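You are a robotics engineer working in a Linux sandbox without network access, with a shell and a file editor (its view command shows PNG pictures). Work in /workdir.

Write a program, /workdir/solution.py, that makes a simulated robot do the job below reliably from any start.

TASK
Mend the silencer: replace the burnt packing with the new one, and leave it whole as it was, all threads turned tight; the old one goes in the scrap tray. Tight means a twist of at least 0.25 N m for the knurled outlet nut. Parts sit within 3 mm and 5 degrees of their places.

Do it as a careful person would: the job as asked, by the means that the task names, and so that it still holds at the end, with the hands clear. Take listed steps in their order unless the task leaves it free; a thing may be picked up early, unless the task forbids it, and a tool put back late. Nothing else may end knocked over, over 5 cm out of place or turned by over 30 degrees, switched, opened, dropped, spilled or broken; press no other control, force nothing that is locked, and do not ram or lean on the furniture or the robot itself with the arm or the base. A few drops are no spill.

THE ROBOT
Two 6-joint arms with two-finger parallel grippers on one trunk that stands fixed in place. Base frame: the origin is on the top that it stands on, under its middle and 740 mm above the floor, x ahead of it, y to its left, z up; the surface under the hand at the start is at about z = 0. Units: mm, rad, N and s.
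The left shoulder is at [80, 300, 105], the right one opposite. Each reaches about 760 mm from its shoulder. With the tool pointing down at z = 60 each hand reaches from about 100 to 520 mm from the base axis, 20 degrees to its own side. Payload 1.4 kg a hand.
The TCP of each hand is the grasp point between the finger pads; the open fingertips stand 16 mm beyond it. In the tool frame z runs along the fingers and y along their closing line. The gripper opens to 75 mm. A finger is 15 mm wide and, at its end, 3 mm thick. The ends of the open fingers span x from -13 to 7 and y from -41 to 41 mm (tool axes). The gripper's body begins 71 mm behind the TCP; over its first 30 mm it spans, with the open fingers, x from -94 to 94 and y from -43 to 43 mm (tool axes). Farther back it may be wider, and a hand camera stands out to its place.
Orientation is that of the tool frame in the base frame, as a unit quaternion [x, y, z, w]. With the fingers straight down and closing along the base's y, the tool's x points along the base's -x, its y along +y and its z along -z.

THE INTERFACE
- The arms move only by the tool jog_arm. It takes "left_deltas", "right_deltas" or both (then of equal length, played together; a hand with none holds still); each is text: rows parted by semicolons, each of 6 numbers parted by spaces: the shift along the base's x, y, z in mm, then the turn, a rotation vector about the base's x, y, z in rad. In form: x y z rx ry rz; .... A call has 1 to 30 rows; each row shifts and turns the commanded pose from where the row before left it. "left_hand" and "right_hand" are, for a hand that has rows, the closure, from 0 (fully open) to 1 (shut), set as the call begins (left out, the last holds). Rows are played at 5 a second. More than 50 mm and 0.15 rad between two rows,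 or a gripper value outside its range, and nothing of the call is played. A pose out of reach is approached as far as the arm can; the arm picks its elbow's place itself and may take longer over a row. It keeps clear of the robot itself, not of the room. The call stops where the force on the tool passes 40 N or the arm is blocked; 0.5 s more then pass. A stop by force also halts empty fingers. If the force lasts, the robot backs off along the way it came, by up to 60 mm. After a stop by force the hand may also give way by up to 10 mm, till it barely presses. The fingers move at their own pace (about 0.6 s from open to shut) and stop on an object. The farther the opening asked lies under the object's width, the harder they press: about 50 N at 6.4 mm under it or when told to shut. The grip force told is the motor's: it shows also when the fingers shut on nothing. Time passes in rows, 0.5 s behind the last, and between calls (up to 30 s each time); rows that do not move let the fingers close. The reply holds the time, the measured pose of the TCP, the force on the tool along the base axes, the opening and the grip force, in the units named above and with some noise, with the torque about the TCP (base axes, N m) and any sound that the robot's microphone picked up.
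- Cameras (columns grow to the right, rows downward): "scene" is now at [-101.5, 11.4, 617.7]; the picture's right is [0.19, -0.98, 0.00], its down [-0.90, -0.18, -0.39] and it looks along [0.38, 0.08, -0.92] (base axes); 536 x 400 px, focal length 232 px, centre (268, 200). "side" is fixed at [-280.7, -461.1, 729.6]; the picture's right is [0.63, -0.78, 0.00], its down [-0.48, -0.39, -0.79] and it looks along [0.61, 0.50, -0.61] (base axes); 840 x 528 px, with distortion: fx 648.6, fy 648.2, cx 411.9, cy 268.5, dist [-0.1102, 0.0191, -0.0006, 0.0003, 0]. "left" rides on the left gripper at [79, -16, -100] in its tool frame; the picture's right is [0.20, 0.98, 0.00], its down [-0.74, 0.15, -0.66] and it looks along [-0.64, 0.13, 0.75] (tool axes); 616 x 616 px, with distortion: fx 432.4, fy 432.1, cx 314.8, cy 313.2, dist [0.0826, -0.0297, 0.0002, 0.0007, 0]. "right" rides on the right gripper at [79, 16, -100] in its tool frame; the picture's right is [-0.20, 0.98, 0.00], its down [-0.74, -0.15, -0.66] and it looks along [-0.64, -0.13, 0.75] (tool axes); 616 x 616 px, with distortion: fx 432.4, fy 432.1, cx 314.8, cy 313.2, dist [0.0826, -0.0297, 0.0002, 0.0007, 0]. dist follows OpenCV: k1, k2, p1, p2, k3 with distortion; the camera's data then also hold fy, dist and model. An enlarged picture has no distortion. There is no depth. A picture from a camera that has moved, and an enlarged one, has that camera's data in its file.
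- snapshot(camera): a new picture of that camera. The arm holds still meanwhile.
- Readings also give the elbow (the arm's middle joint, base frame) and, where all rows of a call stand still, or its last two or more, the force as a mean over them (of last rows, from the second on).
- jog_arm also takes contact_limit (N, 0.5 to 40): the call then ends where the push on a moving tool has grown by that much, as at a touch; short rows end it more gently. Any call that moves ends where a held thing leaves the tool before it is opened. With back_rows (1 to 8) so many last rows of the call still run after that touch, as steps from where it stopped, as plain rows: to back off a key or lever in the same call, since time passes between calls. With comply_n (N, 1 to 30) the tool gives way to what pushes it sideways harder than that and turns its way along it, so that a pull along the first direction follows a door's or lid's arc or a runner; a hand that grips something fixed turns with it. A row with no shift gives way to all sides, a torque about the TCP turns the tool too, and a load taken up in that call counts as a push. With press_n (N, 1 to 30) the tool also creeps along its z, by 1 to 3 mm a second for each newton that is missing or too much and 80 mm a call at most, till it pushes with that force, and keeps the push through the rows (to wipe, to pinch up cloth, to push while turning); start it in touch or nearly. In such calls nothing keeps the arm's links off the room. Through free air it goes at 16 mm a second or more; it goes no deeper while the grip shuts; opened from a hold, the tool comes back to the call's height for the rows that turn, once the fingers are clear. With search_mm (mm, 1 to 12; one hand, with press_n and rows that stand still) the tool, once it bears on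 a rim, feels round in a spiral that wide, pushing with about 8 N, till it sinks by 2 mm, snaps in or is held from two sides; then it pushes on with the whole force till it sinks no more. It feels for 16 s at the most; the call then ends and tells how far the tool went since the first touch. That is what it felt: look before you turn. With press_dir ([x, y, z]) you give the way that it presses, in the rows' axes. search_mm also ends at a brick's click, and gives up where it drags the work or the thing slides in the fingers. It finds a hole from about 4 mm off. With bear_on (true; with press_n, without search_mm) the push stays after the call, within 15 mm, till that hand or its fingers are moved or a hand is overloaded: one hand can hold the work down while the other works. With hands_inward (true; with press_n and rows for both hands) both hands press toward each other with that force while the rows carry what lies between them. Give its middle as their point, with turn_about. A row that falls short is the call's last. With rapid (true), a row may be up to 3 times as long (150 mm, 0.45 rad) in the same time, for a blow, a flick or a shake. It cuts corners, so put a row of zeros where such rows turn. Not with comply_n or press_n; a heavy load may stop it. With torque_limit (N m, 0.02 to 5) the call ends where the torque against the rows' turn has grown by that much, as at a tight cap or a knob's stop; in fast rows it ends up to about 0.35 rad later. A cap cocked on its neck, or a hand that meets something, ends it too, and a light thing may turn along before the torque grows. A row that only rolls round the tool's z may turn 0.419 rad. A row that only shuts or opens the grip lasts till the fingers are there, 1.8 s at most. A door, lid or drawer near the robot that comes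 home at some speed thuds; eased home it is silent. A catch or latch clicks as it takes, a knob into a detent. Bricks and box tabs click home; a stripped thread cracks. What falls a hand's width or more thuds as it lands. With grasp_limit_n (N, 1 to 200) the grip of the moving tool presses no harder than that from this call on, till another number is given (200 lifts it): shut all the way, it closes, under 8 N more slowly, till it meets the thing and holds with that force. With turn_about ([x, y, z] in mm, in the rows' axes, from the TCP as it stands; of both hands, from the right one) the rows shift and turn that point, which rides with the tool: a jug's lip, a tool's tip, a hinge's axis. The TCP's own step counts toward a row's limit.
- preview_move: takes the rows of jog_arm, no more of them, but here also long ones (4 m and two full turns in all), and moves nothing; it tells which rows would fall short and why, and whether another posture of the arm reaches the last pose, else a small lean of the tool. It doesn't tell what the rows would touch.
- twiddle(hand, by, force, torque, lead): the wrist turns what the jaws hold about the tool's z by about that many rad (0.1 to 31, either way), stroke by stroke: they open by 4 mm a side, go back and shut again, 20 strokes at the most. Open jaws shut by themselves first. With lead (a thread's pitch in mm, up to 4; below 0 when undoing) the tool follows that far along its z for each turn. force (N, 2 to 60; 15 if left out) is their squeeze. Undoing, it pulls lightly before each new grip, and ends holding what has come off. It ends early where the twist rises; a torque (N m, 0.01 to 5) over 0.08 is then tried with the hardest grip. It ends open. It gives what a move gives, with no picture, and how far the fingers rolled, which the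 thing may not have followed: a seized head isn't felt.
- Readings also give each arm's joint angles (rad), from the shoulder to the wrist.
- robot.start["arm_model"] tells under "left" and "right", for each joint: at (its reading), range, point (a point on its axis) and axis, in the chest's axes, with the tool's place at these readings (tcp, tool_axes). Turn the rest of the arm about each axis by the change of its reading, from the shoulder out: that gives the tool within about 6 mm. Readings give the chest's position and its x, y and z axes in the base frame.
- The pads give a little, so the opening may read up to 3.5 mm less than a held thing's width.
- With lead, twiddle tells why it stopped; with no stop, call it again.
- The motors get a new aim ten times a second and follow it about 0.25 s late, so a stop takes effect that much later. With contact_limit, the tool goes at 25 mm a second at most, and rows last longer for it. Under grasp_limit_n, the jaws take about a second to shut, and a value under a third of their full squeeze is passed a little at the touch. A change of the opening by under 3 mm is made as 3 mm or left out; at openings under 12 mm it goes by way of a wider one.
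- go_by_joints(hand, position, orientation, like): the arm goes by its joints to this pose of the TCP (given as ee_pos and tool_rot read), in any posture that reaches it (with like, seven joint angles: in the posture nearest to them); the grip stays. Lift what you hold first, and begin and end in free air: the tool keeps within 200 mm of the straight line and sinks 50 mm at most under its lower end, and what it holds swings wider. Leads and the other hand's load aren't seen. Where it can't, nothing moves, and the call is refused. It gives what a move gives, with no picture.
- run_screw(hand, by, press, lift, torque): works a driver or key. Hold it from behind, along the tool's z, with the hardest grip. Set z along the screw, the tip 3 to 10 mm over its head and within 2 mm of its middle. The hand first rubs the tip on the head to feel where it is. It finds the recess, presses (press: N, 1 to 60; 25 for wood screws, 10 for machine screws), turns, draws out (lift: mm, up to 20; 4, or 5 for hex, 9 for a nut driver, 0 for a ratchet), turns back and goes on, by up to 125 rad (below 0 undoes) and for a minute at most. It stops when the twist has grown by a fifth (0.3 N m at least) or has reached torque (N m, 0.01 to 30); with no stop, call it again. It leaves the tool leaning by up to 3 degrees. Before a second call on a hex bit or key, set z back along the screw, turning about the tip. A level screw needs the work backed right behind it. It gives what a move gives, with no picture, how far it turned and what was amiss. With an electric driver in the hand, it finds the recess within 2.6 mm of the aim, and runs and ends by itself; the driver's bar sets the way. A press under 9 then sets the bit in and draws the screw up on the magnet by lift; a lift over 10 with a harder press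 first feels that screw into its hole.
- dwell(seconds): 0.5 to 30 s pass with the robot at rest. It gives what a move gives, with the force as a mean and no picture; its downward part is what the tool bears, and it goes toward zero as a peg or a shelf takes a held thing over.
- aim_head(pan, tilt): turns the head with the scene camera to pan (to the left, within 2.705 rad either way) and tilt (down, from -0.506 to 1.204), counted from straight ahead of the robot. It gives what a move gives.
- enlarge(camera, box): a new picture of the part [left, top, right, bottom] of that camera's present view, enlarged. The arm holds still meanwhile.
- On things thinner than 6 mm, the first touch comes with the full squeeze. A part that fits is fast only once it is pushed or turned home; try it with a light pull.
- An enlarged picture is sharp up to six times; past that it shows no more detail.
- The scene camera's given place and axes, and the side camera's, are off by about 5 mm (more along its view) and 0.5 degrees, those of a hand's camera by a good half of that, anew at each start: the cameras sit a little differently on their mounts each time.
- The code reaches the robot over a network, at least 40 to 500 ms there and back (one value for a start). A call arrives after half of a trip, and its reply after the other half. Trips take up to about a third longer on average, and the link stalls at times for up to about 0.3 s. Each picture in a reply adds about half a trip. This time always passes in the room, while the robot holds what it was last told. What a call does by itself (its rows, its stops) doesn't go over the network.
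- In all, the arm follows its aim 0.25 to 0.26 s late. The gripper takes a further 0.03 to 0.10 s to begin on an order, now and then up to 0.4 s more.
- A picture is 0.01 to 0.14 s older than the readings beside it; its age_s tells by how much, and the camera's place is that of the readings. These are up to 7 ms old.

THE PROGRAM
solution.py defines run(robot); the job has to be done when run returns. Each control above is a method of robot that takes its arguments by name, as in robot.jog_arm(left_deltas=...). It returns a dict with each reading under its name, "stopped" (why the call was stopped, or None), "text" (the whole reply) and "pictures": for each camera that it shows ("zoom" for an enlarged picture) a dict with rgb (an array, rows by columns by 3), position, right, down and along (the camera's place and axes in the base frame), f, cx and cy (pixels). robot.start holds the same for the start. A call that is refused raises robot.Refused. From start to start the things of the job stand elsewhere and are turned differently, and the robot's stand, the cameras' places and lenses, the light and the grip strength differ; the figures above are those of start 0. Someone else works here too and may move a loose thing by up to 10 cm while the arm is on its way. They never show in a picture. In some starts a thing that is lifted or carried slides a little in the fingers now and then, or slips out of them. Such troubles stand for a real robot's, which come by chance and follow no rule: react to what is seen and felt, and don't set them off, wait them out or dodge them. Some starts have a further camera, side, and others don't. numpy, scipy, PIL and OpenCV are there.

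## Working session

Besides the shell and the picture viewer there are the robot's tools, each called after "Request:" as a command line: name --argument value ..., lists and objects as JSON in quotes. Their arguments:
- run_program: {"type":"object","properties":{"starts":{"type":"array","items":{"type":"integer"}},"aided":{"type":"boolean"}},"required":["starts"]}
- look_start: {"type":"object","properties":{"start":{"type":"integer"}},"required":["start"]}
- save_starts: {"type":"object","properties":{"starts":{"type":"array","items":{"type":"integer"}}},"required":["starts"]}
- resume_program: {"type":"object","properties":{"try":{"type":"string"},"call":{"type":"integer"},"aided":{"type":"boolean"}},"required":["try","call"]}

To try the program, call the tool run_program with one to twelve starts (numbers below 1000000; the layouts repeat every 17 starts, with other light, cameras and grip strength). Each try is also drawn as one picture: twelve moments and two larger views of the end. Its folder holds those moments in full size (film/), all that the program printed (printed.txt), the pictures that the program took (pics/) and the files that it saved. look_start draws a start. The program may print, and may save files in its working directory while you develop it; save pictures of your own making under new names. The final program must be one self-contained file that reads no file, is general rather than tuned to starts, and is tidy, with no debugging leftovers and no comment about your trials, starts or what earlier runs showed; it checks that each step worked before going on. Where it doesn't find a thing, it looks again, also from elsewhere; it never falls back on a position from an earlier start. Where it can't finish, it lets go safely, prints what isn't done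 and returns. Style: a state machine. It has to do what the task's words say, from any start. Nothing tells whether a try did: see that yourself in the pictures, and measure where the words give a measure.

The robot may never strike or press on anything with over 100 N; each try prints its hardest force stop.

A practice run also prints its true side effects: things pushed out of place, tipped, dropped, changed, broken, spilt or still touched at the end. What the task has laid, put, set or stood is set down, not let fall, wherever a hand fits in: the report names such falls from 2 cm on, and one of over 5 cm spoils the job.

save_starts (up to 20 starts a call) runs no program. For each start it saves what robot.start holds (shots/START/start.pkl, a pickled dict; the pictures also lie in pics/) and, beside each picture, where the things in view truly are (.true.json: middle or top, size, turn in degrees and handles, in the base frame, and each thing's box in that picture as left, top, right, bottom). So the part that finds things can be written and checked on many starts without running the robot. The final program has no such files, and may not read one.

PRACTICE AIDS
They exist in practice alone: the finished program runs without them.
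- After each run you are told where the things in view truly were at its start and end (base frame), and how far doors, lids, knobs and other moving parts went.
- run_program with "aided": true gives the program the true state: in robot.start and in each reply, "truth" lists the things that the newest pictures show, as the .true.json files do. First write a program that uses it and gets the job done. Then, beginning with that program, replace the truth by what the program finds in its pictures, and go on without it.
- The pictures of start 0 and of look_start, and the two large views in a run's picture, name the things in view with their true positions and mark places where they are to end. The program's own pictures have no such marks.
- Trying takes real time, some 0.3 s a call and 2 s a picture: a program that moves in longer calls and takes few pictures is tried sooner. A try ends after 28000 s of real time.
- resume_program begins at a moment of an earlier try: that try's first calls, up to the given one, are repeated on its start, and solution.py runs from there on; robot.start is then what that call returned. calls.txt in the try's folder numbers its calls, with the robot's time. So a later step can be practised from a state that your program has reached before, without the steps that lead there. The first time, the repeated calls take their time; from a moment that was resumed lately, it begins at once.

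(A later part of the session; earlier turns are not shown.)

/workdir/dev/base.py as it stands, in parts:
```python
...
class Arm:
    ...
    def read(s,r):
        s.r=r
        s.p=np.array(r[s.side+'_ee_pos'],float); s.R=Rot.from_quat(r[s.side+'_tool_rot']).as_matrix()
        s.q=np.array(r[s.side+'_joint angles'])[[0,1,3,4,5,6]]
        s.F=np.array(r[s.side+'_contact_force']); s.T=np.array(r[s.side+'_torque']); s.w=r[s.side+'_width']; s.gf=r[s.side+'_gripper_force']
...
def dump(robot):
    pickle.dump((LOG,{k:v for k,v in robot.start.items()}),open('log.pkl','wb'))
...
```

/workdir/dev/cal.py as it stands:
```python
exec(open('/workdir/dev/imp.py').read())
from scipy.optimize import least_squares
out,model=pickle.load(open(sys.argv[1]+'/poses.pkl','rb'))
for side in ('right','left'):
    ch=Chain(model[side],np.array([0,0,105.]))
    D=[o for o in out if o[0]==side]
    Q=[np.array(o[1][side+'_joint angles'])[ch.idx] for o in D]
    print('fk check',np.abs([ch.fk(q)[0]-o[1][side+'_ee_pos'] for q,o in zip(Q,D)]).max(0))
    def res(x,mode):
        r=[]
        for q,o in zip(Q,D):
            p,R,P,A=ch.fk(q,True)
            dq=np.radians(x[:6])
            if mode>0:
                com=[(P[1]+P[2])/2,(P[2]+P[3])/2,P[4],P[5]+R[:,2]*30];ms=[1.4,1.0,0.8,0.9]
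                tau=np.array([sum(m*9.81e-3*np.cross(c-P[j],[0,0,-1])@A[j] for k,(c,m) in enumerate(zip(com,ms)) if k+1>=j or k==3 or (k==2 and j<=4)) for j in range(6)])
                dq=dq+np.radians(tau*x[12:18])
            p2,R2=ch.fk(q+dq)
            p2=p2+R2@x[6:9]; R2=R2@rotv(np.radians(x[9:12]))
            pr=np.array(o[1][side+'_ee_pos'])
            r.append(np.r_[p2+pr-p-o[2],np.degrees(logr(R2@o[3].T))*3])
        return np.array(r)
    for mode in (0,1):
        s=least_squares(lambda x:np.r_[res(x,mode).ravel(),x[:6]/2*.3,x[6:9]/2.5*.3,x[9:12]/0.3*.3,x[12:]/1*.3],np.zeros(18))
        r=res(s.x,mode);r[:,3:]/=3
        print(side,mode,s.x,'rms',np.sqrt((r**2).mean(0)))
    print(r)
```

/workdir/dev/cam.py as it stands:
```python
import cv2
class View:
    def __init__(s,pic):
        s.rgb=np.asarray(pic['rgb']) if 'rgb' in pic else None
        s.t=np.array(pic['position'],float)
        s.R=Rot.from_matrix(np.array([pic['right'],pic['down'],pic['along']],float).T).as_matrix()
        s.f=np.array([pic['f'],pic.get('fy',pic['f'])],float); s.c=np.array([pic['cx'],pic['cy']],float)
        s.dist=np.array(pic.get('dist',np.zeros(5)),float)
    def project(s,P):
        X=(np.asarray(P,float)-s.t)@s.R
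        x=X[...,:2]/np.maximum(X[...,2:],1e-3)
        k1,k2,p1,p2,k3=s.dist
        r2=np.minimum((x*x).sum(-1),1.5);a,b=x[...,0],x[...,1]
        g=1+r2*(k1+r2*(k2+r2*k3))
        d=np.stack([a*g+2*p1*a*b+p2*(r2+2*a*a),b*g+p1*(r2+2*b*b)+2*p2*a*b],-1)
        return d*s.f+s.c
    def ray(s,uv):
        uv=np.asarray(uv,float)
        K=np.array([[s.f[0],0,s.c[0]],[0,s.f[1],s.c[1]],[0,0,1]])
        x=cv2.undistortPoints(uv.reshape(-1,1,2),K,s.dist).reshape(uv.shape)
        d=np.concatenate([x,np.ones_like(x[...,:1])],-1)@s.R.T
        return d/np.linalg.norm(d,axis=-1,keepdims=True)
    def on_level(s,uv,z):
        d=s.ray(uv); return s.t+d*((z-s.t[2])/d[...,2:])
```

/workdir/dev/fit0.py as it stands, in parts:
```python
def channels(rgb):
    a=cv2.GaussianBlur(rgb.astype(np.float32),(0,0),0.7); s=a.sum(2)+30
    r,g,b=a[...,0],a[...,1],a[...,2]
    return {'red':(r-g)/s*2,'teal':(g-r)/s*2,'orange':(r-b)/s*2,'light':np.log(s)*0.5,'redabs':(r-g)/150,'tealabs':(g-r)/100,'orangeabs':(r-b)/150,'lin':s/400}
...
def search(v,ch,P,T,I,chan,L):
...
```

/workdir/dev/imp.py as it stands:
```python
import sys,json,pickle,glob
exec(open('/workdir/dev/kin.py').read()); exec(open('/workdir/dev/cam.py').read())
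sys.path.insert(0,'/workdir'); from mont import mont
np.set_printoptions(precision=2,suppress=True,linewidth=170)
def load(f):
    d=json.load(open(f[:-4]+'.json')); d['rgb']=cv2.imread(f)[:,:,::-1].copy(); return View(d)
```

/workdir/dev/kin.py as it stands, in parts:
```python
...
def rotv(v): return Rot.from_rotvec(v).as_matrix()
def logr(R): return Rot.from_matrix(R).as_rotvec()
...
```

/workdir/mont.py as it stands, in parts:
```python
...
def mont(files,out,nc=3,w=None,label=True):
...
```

```bash
cd /workdir; grep -n -i "stopp\|block" runs/008_start8/printed.txt | cut -c1-300| head -3; python3 -c "
exec(open('dev/imp.py').read())
ims=[]
for s in (0,7,8,10):
    L,st=pickle.load(open(f'runs/008_start{s}/log.pkl','rb'))
    ims+=[l[2]['rgb'][:,:,::-1].copy() for l in L if l[0]=='scene']
    if s==0: f=[l[2]['rgb'][:,:,::-1].copy() for l in L if l[0]=='finger']; print([l[3][l[1]+'_width'] for l in L if l[0]=='finger'])
mont(ims+[f[0][100:560],f[4][100:560]],'view/a.png',2,800)
"
```

```text
10:   ! ['stops so far: 1', 'stopped in row 16 (right hand): the arm was blocked; the commanded pose is now the measured one']
32:right hand would fall short: row 3 (row 3: joint 4 at its end (1 is at the shoulder); short by 102.0 mm and 0.0 rad; no clear posture reaches the last pose from here; it does with the tool turned by [-0.157, -0.175, 0.14] rad about the base axes) ['stopped', 'text', 'right hand would fall short',
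33:every row is in reach ['stopped', 'text', 'every row is in reach', 'truth', 'pictures']
[75.0, 41.0, 75.0, 75.0, 41.0, 75.0]
```

View /workdir/view/a.png

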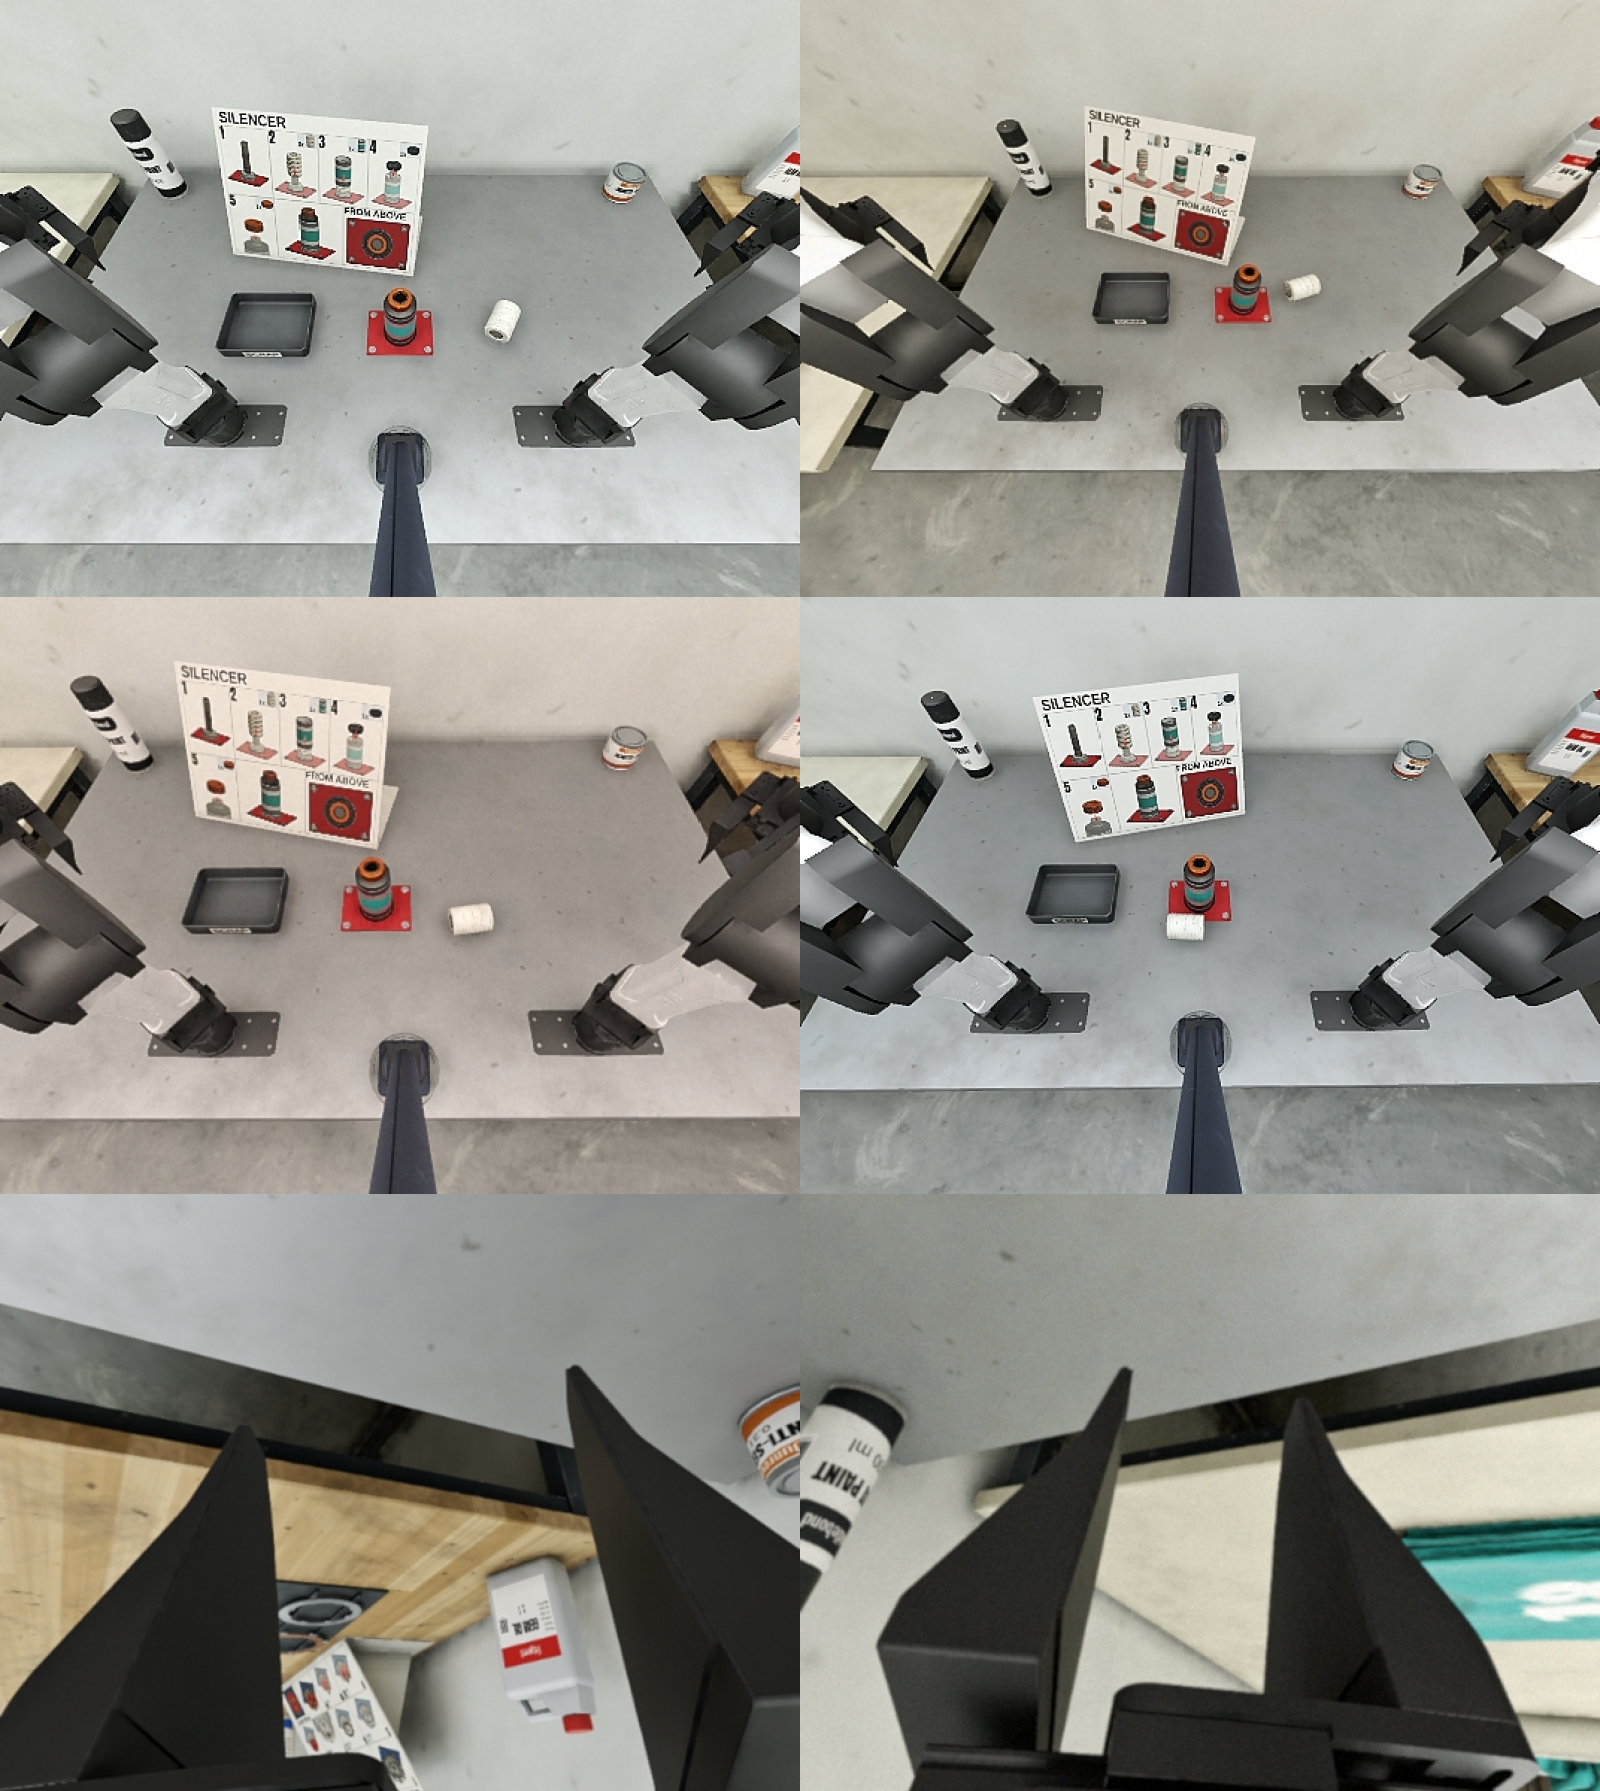

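```bash
cd /workdir; cat > dev/fing.py <<'E'
exec(open('/workdir/dev/imp.py').read());exec(open('/workdir/dev/fit0.py').read())
import copy
D=[]
def add(pic,r,side,key):
    v=View(pic); sg=1 if side=='right' else -1
    R=Rot.from_quat(r[side+'_tool_rot']).as_matrix();p=np.array(r[side+'_ee_pos'])
    v.t=R.T@(v.t-p); v.R=R.T@v.R
    D.append(dict(v=v,ch={'dark':-channels(v.rgb)['lin']},w=r[side+'_width'],key=key+(side,)))
for s in range(17):
    d=pickle.load(open(f'shots/{s}/start.pkl','rb'))
    for side in ('right','left'): add(d['pictures'][side],d,side,(s,))
for s in (0,7,8,10):
    L,st=pickle.load(open(f'runs/008_start{s}/log.pkl','rb'))
    for l in L:
        if l[0]=='finger' and l[3][l[1]+'_width']<50: add(l[2],l[3],l[1],(s,))
print(np.mean([d['v'].t for d in D if d['key'][1]=='right'],0),np.std([d['v'].t for d in D if d['key'][1]=='right'],0))
for side in ('right','left'):
    Rm=Rot.from_matrix([d['v'].R for d in D if d['key'][1]==side]).mean(); print(Rm.as_matrix().T.round(4).tolist(),np.degrees(np.std([logr(d['v'].R@Rm.as_matrix().T) for d in D if d['key'][1]==side],0)))
# first guess from one picture
d=D[8];v=d['v'];m=d['ch']['dark']>-0.55
for row in range(226,520,14):
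    x=np.flatnonzero(np.diff(m[row].astype(int)));o=[]
    for u in x:
        r=v.ray(np.array([u+.5,row]));sg=1 if u>320 else -1
        inner=(m[row,u]==(sg<0))
        t=(sg*37.5-v.t[1])/r[1] if inner else (5-v.t[0])/r[0]
        o.append(('i' if inner else 'o')+str((v.t+r*t).round(1)))
    print(row,*o)
pickle.dump(D,open('/tmp/fing.pkl','wb')) if 0 else None
E
python3 dev/fing.py
```

```text
[  78.6    16.54 -100.12] [0.88 0.72 0.19]
[[-0.2031, 0.9792, 0.0006], [-0.7381, -0.1527, -0.6571], [-0.6434, -0.1339, 0.7538]] [0.06 0.07 0.06]
[[0.2031, 0.9792, 0.0004], [-0.7381, 0.1533, -0.6571], [-0.6434, 0.1331, 0.7538]] [0.06 0.07 0.07]
226
240 i[ 3.6 37.5 14.8] o[ 5.  41.9 10.9]
254 i[-1.  37.5 13.9] o[ 5.  43.1  3.1]
268 i[-4.5 37.5 11.3] o[ 5.  44.4 -4.1]
282 o[  5.  -41.3  13.2] i[  0.6 -37.5  17.9] i[-8.1 37.5  8.7] o[  5.   46.3 -10.8]
296 o[  5.  -42.6   6.3] i[ -5.2 -37.5  17.5] i[-11.7  37.5   6.2] o[  5.   48.8 -17.1]
310 o[  5.  -43.9  -0.2] i[ -8.2 -37.5  13.4] i[-14.1  37.5   2.2] o[  5.   51.2 -22.9]
324 o[  5.  -45.   -6.2] i[-11.8 -37.5  10.1] i[-16.4  37.5  -1.7] o[  5.   53.3 -28.2] i[ 44.8  37.5 -67.3] o[  5.   65.  -30.8] i[ 47.6  37.5 -70.4]
338 o[  5.  -46.7 -11.6] i[-14.7 -37.5   6.2] i[-18.8  37.5  -5.5] o[  5.   57.3 -33.4] i[ 41.9  37.5 -66.4] o[  5.   58.  -33.5] i[ 43.2  37.5 -67.7] o[  5.   59.7 -33.9] i[ 43.8  37.5 -68.3] o[  5.   61.7 -34.3] i[ 45.5  37.5 -70.1] o[  5.   62.7 -34.5]
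352 o[  5.  -48.9 -16.6] i[-18.3 -37.5   2.9] i[-21.1  37.5  -9.2] o[  5.   57.7 -37.5]
366 o[  5.  -50.9 -21.3] i[-21.1 -37.5  -0.9] i[-23.4  37.5 -12.7] o[  5.   59.5 -41.6] i[ 43.7  37.5 -71.9]
380 o[  5.  -52.8 -25.8] i[-24.  -37.5  -4.7] i[-25.6  37.5 -16.2]
394 o[  5.  -54.4 -30. ] i[-26.1 -37.5  -8.9] i[-26.5  37.5 -20.6]
408 o[  5.  -56.1 -33.9] i[-28.8 -37.5 -12.5] i[-28.7  37.5 -23.9]
422 o[  5.  -57.7 -37.7] i[-31.5 -37.5 -16.1] i[-30.9  37.5 -27. ]
436 o[  5.  -59.2 -41.2] i[-34.2 -37.5 -19.5] i[-31.7  37.5 -31. ]
450 o[  5.  -60.1 -44.6] i[ 13.  -37.5 -52.7] o[  5.  -43.8 -47. ] i[-36.9 -37.5 -22.9] i[-33.8  37.5 -34. ] o[  5.   43.7 -58. ] i[ 22.5  37.5 -67.8] o[  5.   44.4 -58.1]
464 o[  5.  -60.8 -47.9] i[-39.5 -37.5 -26.3] i[-35.9  37.5 -36.9] o[  5.   41.9 -60.4]
478 o[  5.  -60.9 -51.1] i[ 13.1 -37.5 -58.4] o[  5.  -43.2 -53.5] i[-41.3 -37.5 -30. ] i[-36.6  37.5 -40.5] o[  5.   40.7 -62.7]
492 o[  5.  -60.7 -54.2] i[ 15.8 -37.5 -62.3] o[  5.  -46.4 -56. ] i[ 13.9 -37.5 -61.4] o[  5.  -43.5 -56.3] i[-43.9 -37.5 -33.2] o[  5.   -8.  -60.5] i[-110.9  -37.5   -0.2] i[-38.7  37.5 -43.2] o[  5.   39.3 -64.9]
506 o[  5.  -60.8 -57. ] i[ 23.6 -37.5 -68.2] o[  5.  -55.  -57.7] i[ 21.2 -37.5 -67.1] o[  5.  -52.3 -58.1] i[ 17.3 -37.5 -65.4] o[  5.  -48.  -58.6] i[ 15.3 -37.5 -64.5] o[  5. -44. -59.] i[-150.1  -37.5   11.5] i[-40.7  37.5 -45.9] o[  5.   39.2 -67.2] i[ 11.5  37.5 -70. ] o[  5.   39.9 -67.2]
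```

```bash
cd /workdir; python3 - <<'E'
s=open('dev/fing.py').read()
s=s[:s.index('print(np.mean')]
s+='''
from scipy.optimize import least_squares
g0=dict(xt=3.5,xf=-4.5,zt=16,i1=-13,i2=-22.5,i3=-31,i4=-39,o0=3,o1=6,o2=8.5,o3=15,o4=21,n1=5,n2=5,n3=5,n4=5)
def lines(g):
    zt=g['zt']
    inner=np.array([[g['xt'],0,zt],[g['xf'],0,zt],[g['i1'],0,4],[g['i2'],0,-10],[g['i3'],0,-22],[g['i4'],0,-33]])
    outer=np.array([[g['xt'],g['o0'],zt],[g['n1'],g['o1'],2],[g['n2'],g['o2'],-10],[g['n3'],g['o3'],-25],[g['n4'],g['o4'],-40]])
    return inner,outer
def samples(g,w):
    inner,outer=lines(g);P=[];T=[];I=[]
    segs=[(a,b,[1,1,-1]) for a,b in zip(inner[:-1],inner[1:])]+[(a,b,[-.3,-1,0]) for a,b in zip(outer[:-1],outer[1:])]+[(inner[0],outer[0],[0,0,-1])]
    for k,(a,b,i) in enumerate(segs):
        n=2 if k==len(segs)-1 else 4
        if k==0: i=[0,1,-1]
        for sg in (1,-1):
            m=np.array([1,sg,1]);t=((np.arange(n)+1)/(n+1))[:,None]
            P.append((a+(b-a)*t+[0,w/2,0])*m);T.append(np.tile((b-a)*m/np.linalg.norm(b-a),(n,1)));I.append(np.tile(i*m,(n,1)))
    return np.vstack(P),np.vstack(T),np.vstack(I).astype(float)
def mv(v,x):
    w=copy.copy(v);w.t=v.t+x[:3];w.R=rotv(x[3:])@v.R;return w
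keys=sorted({d['key'] for d in D});X={k:np.zeros(6) for k in keys};g=dict(g0);gk=list(g)
sig=np.array([2.5,2.5,2.5,.005,.005,.005])
for it,L in enumerate((25,18,12,8,6,4,3,3,3,3)):
    for d in D:
        P,T,I=samples(g,d['w']);d['m']=search(mv(d['v'],X[d['key']]),d['ch'],P,T,I,'dark',L)
    def res(d,g,x):
        u,n,ok=d['m'];return (((mv(d['v'],x).project(samples(g,d['w'])[0])-u)*n).sum(1))[ok]
    n=len(gk)+6*len(keys);A=np.zeros((n,n));b=np.zeros(n);E=[]
    for d in D:
        x=X[d['key']];r=res(d,g,x);w=1/np.sqrt(1+(r/(L/3))**2)/0.5;E.append(np.median(abs(r)))
        J=np.zeros((len(r),n));o=len(gk)+6*keys.index(d['key'])
        for i,k in enumerate(gk): J[:,i]=(res(d,{**g,k:g[k]+1e-3},x)-r)/1e-3
        for i in range(6): J[:,o+i]=(res(d,g,x+np.eye(6)[i]*1e-5)-r)/1e-5
        J*=w[:,None];A+=J.T@J;b-=J.T@(r*w)
    sg=np.array([0.001 if k=='zt' else (0.02 if it<2 else 3) for k in gk]+list(sig)*len(keys));cur=np.r_[[g[k]-g0[k] for k in gk],np.ravel([X[k] for k in keys])]
    dx=np.linalg.solve(A+np.diag(sg**-2.),b-cur/sg**2)
    for i,k in enumerate(gk): g[k]+=dx[i]
    for i,k in enumerate(keys): X[k]=X[k]+dx[len(gk)+6*i:][:6]
print({k:round(float(v),2) for k,v in g.items()},np.round(E,2))
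M=np.array([np.r_[X[k][:3],np.degrees(X[k][3:])] for k in keys])
for side in ('right','left'):
    i=[k[1]==side for k in keys];print(side,M[i].mean(0),M[i].std(0))
print(X[2,'right'],X[2,'left'])
ims=[]
for d in (D[4],D[5],D[-1]):
    im=d['v'].rgb[:,:,::-1].copy()
    for u in mv(d['v'],X[d['key']]).project(samples(g,d['w'])[0]): cv2.circle(im,(int(u[0]*16),int(u[1]*16)),20,(0,255,255),-1,cv2.LINE_AA,4)
    ims.append(im[190:540])
mont(ims,'view/a.png',3)
'''
open('dev/fing2.py','w').write(s)
E
time python3 dev/fing2.py
```

```text
{'xt': 6.06, 'xf': -4.57, 'zt': 16.0, 'i1': -15.62, 'i2': -25.17, 'i3': -33.11, 'i4': -40.9, 'o0': 2.75, 'o1': 4.44, 'o2': 6.75, 'o3': 10.84, 'o4': 17.53, 'n1': 7.28, 'n2': 6.78, 'n3': 8.5, 'n4': 8.29} [0.79 0.42 0.25 0.19 0.17 0.15 0.2  0.17 0.18 0.18 0.18 0.21 0.25 0.15 0.4  0.46 0.87 0.51 0.2  0.18 0.37 0.37 0.16 0.1  0.21 0.15 0.24 0.18 0.19 0.21 0.17 0.25 0.19
 0.19 1.96 0.57 1.65 0.98 1.64 0.85 1.51 0.76]
right [ 0.17 -0.47  0.95 -0.46 -0.02 -0.03] [2.76 2.75 2.85 0.43 0.23 0.58]
left [-0.34  1.07  1.16  0.14  0.02 -0.21] [1.73 1.35 2.56 0.21 0.22 0.21]
[ 0.49 -2.84  0.66 -0.    0.    0.  ] [-1.39  0.65  1.02  0.   -0.   -0.  ]
real	0m5.606s
user	0m10.106s
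sys	0m0.296s
```

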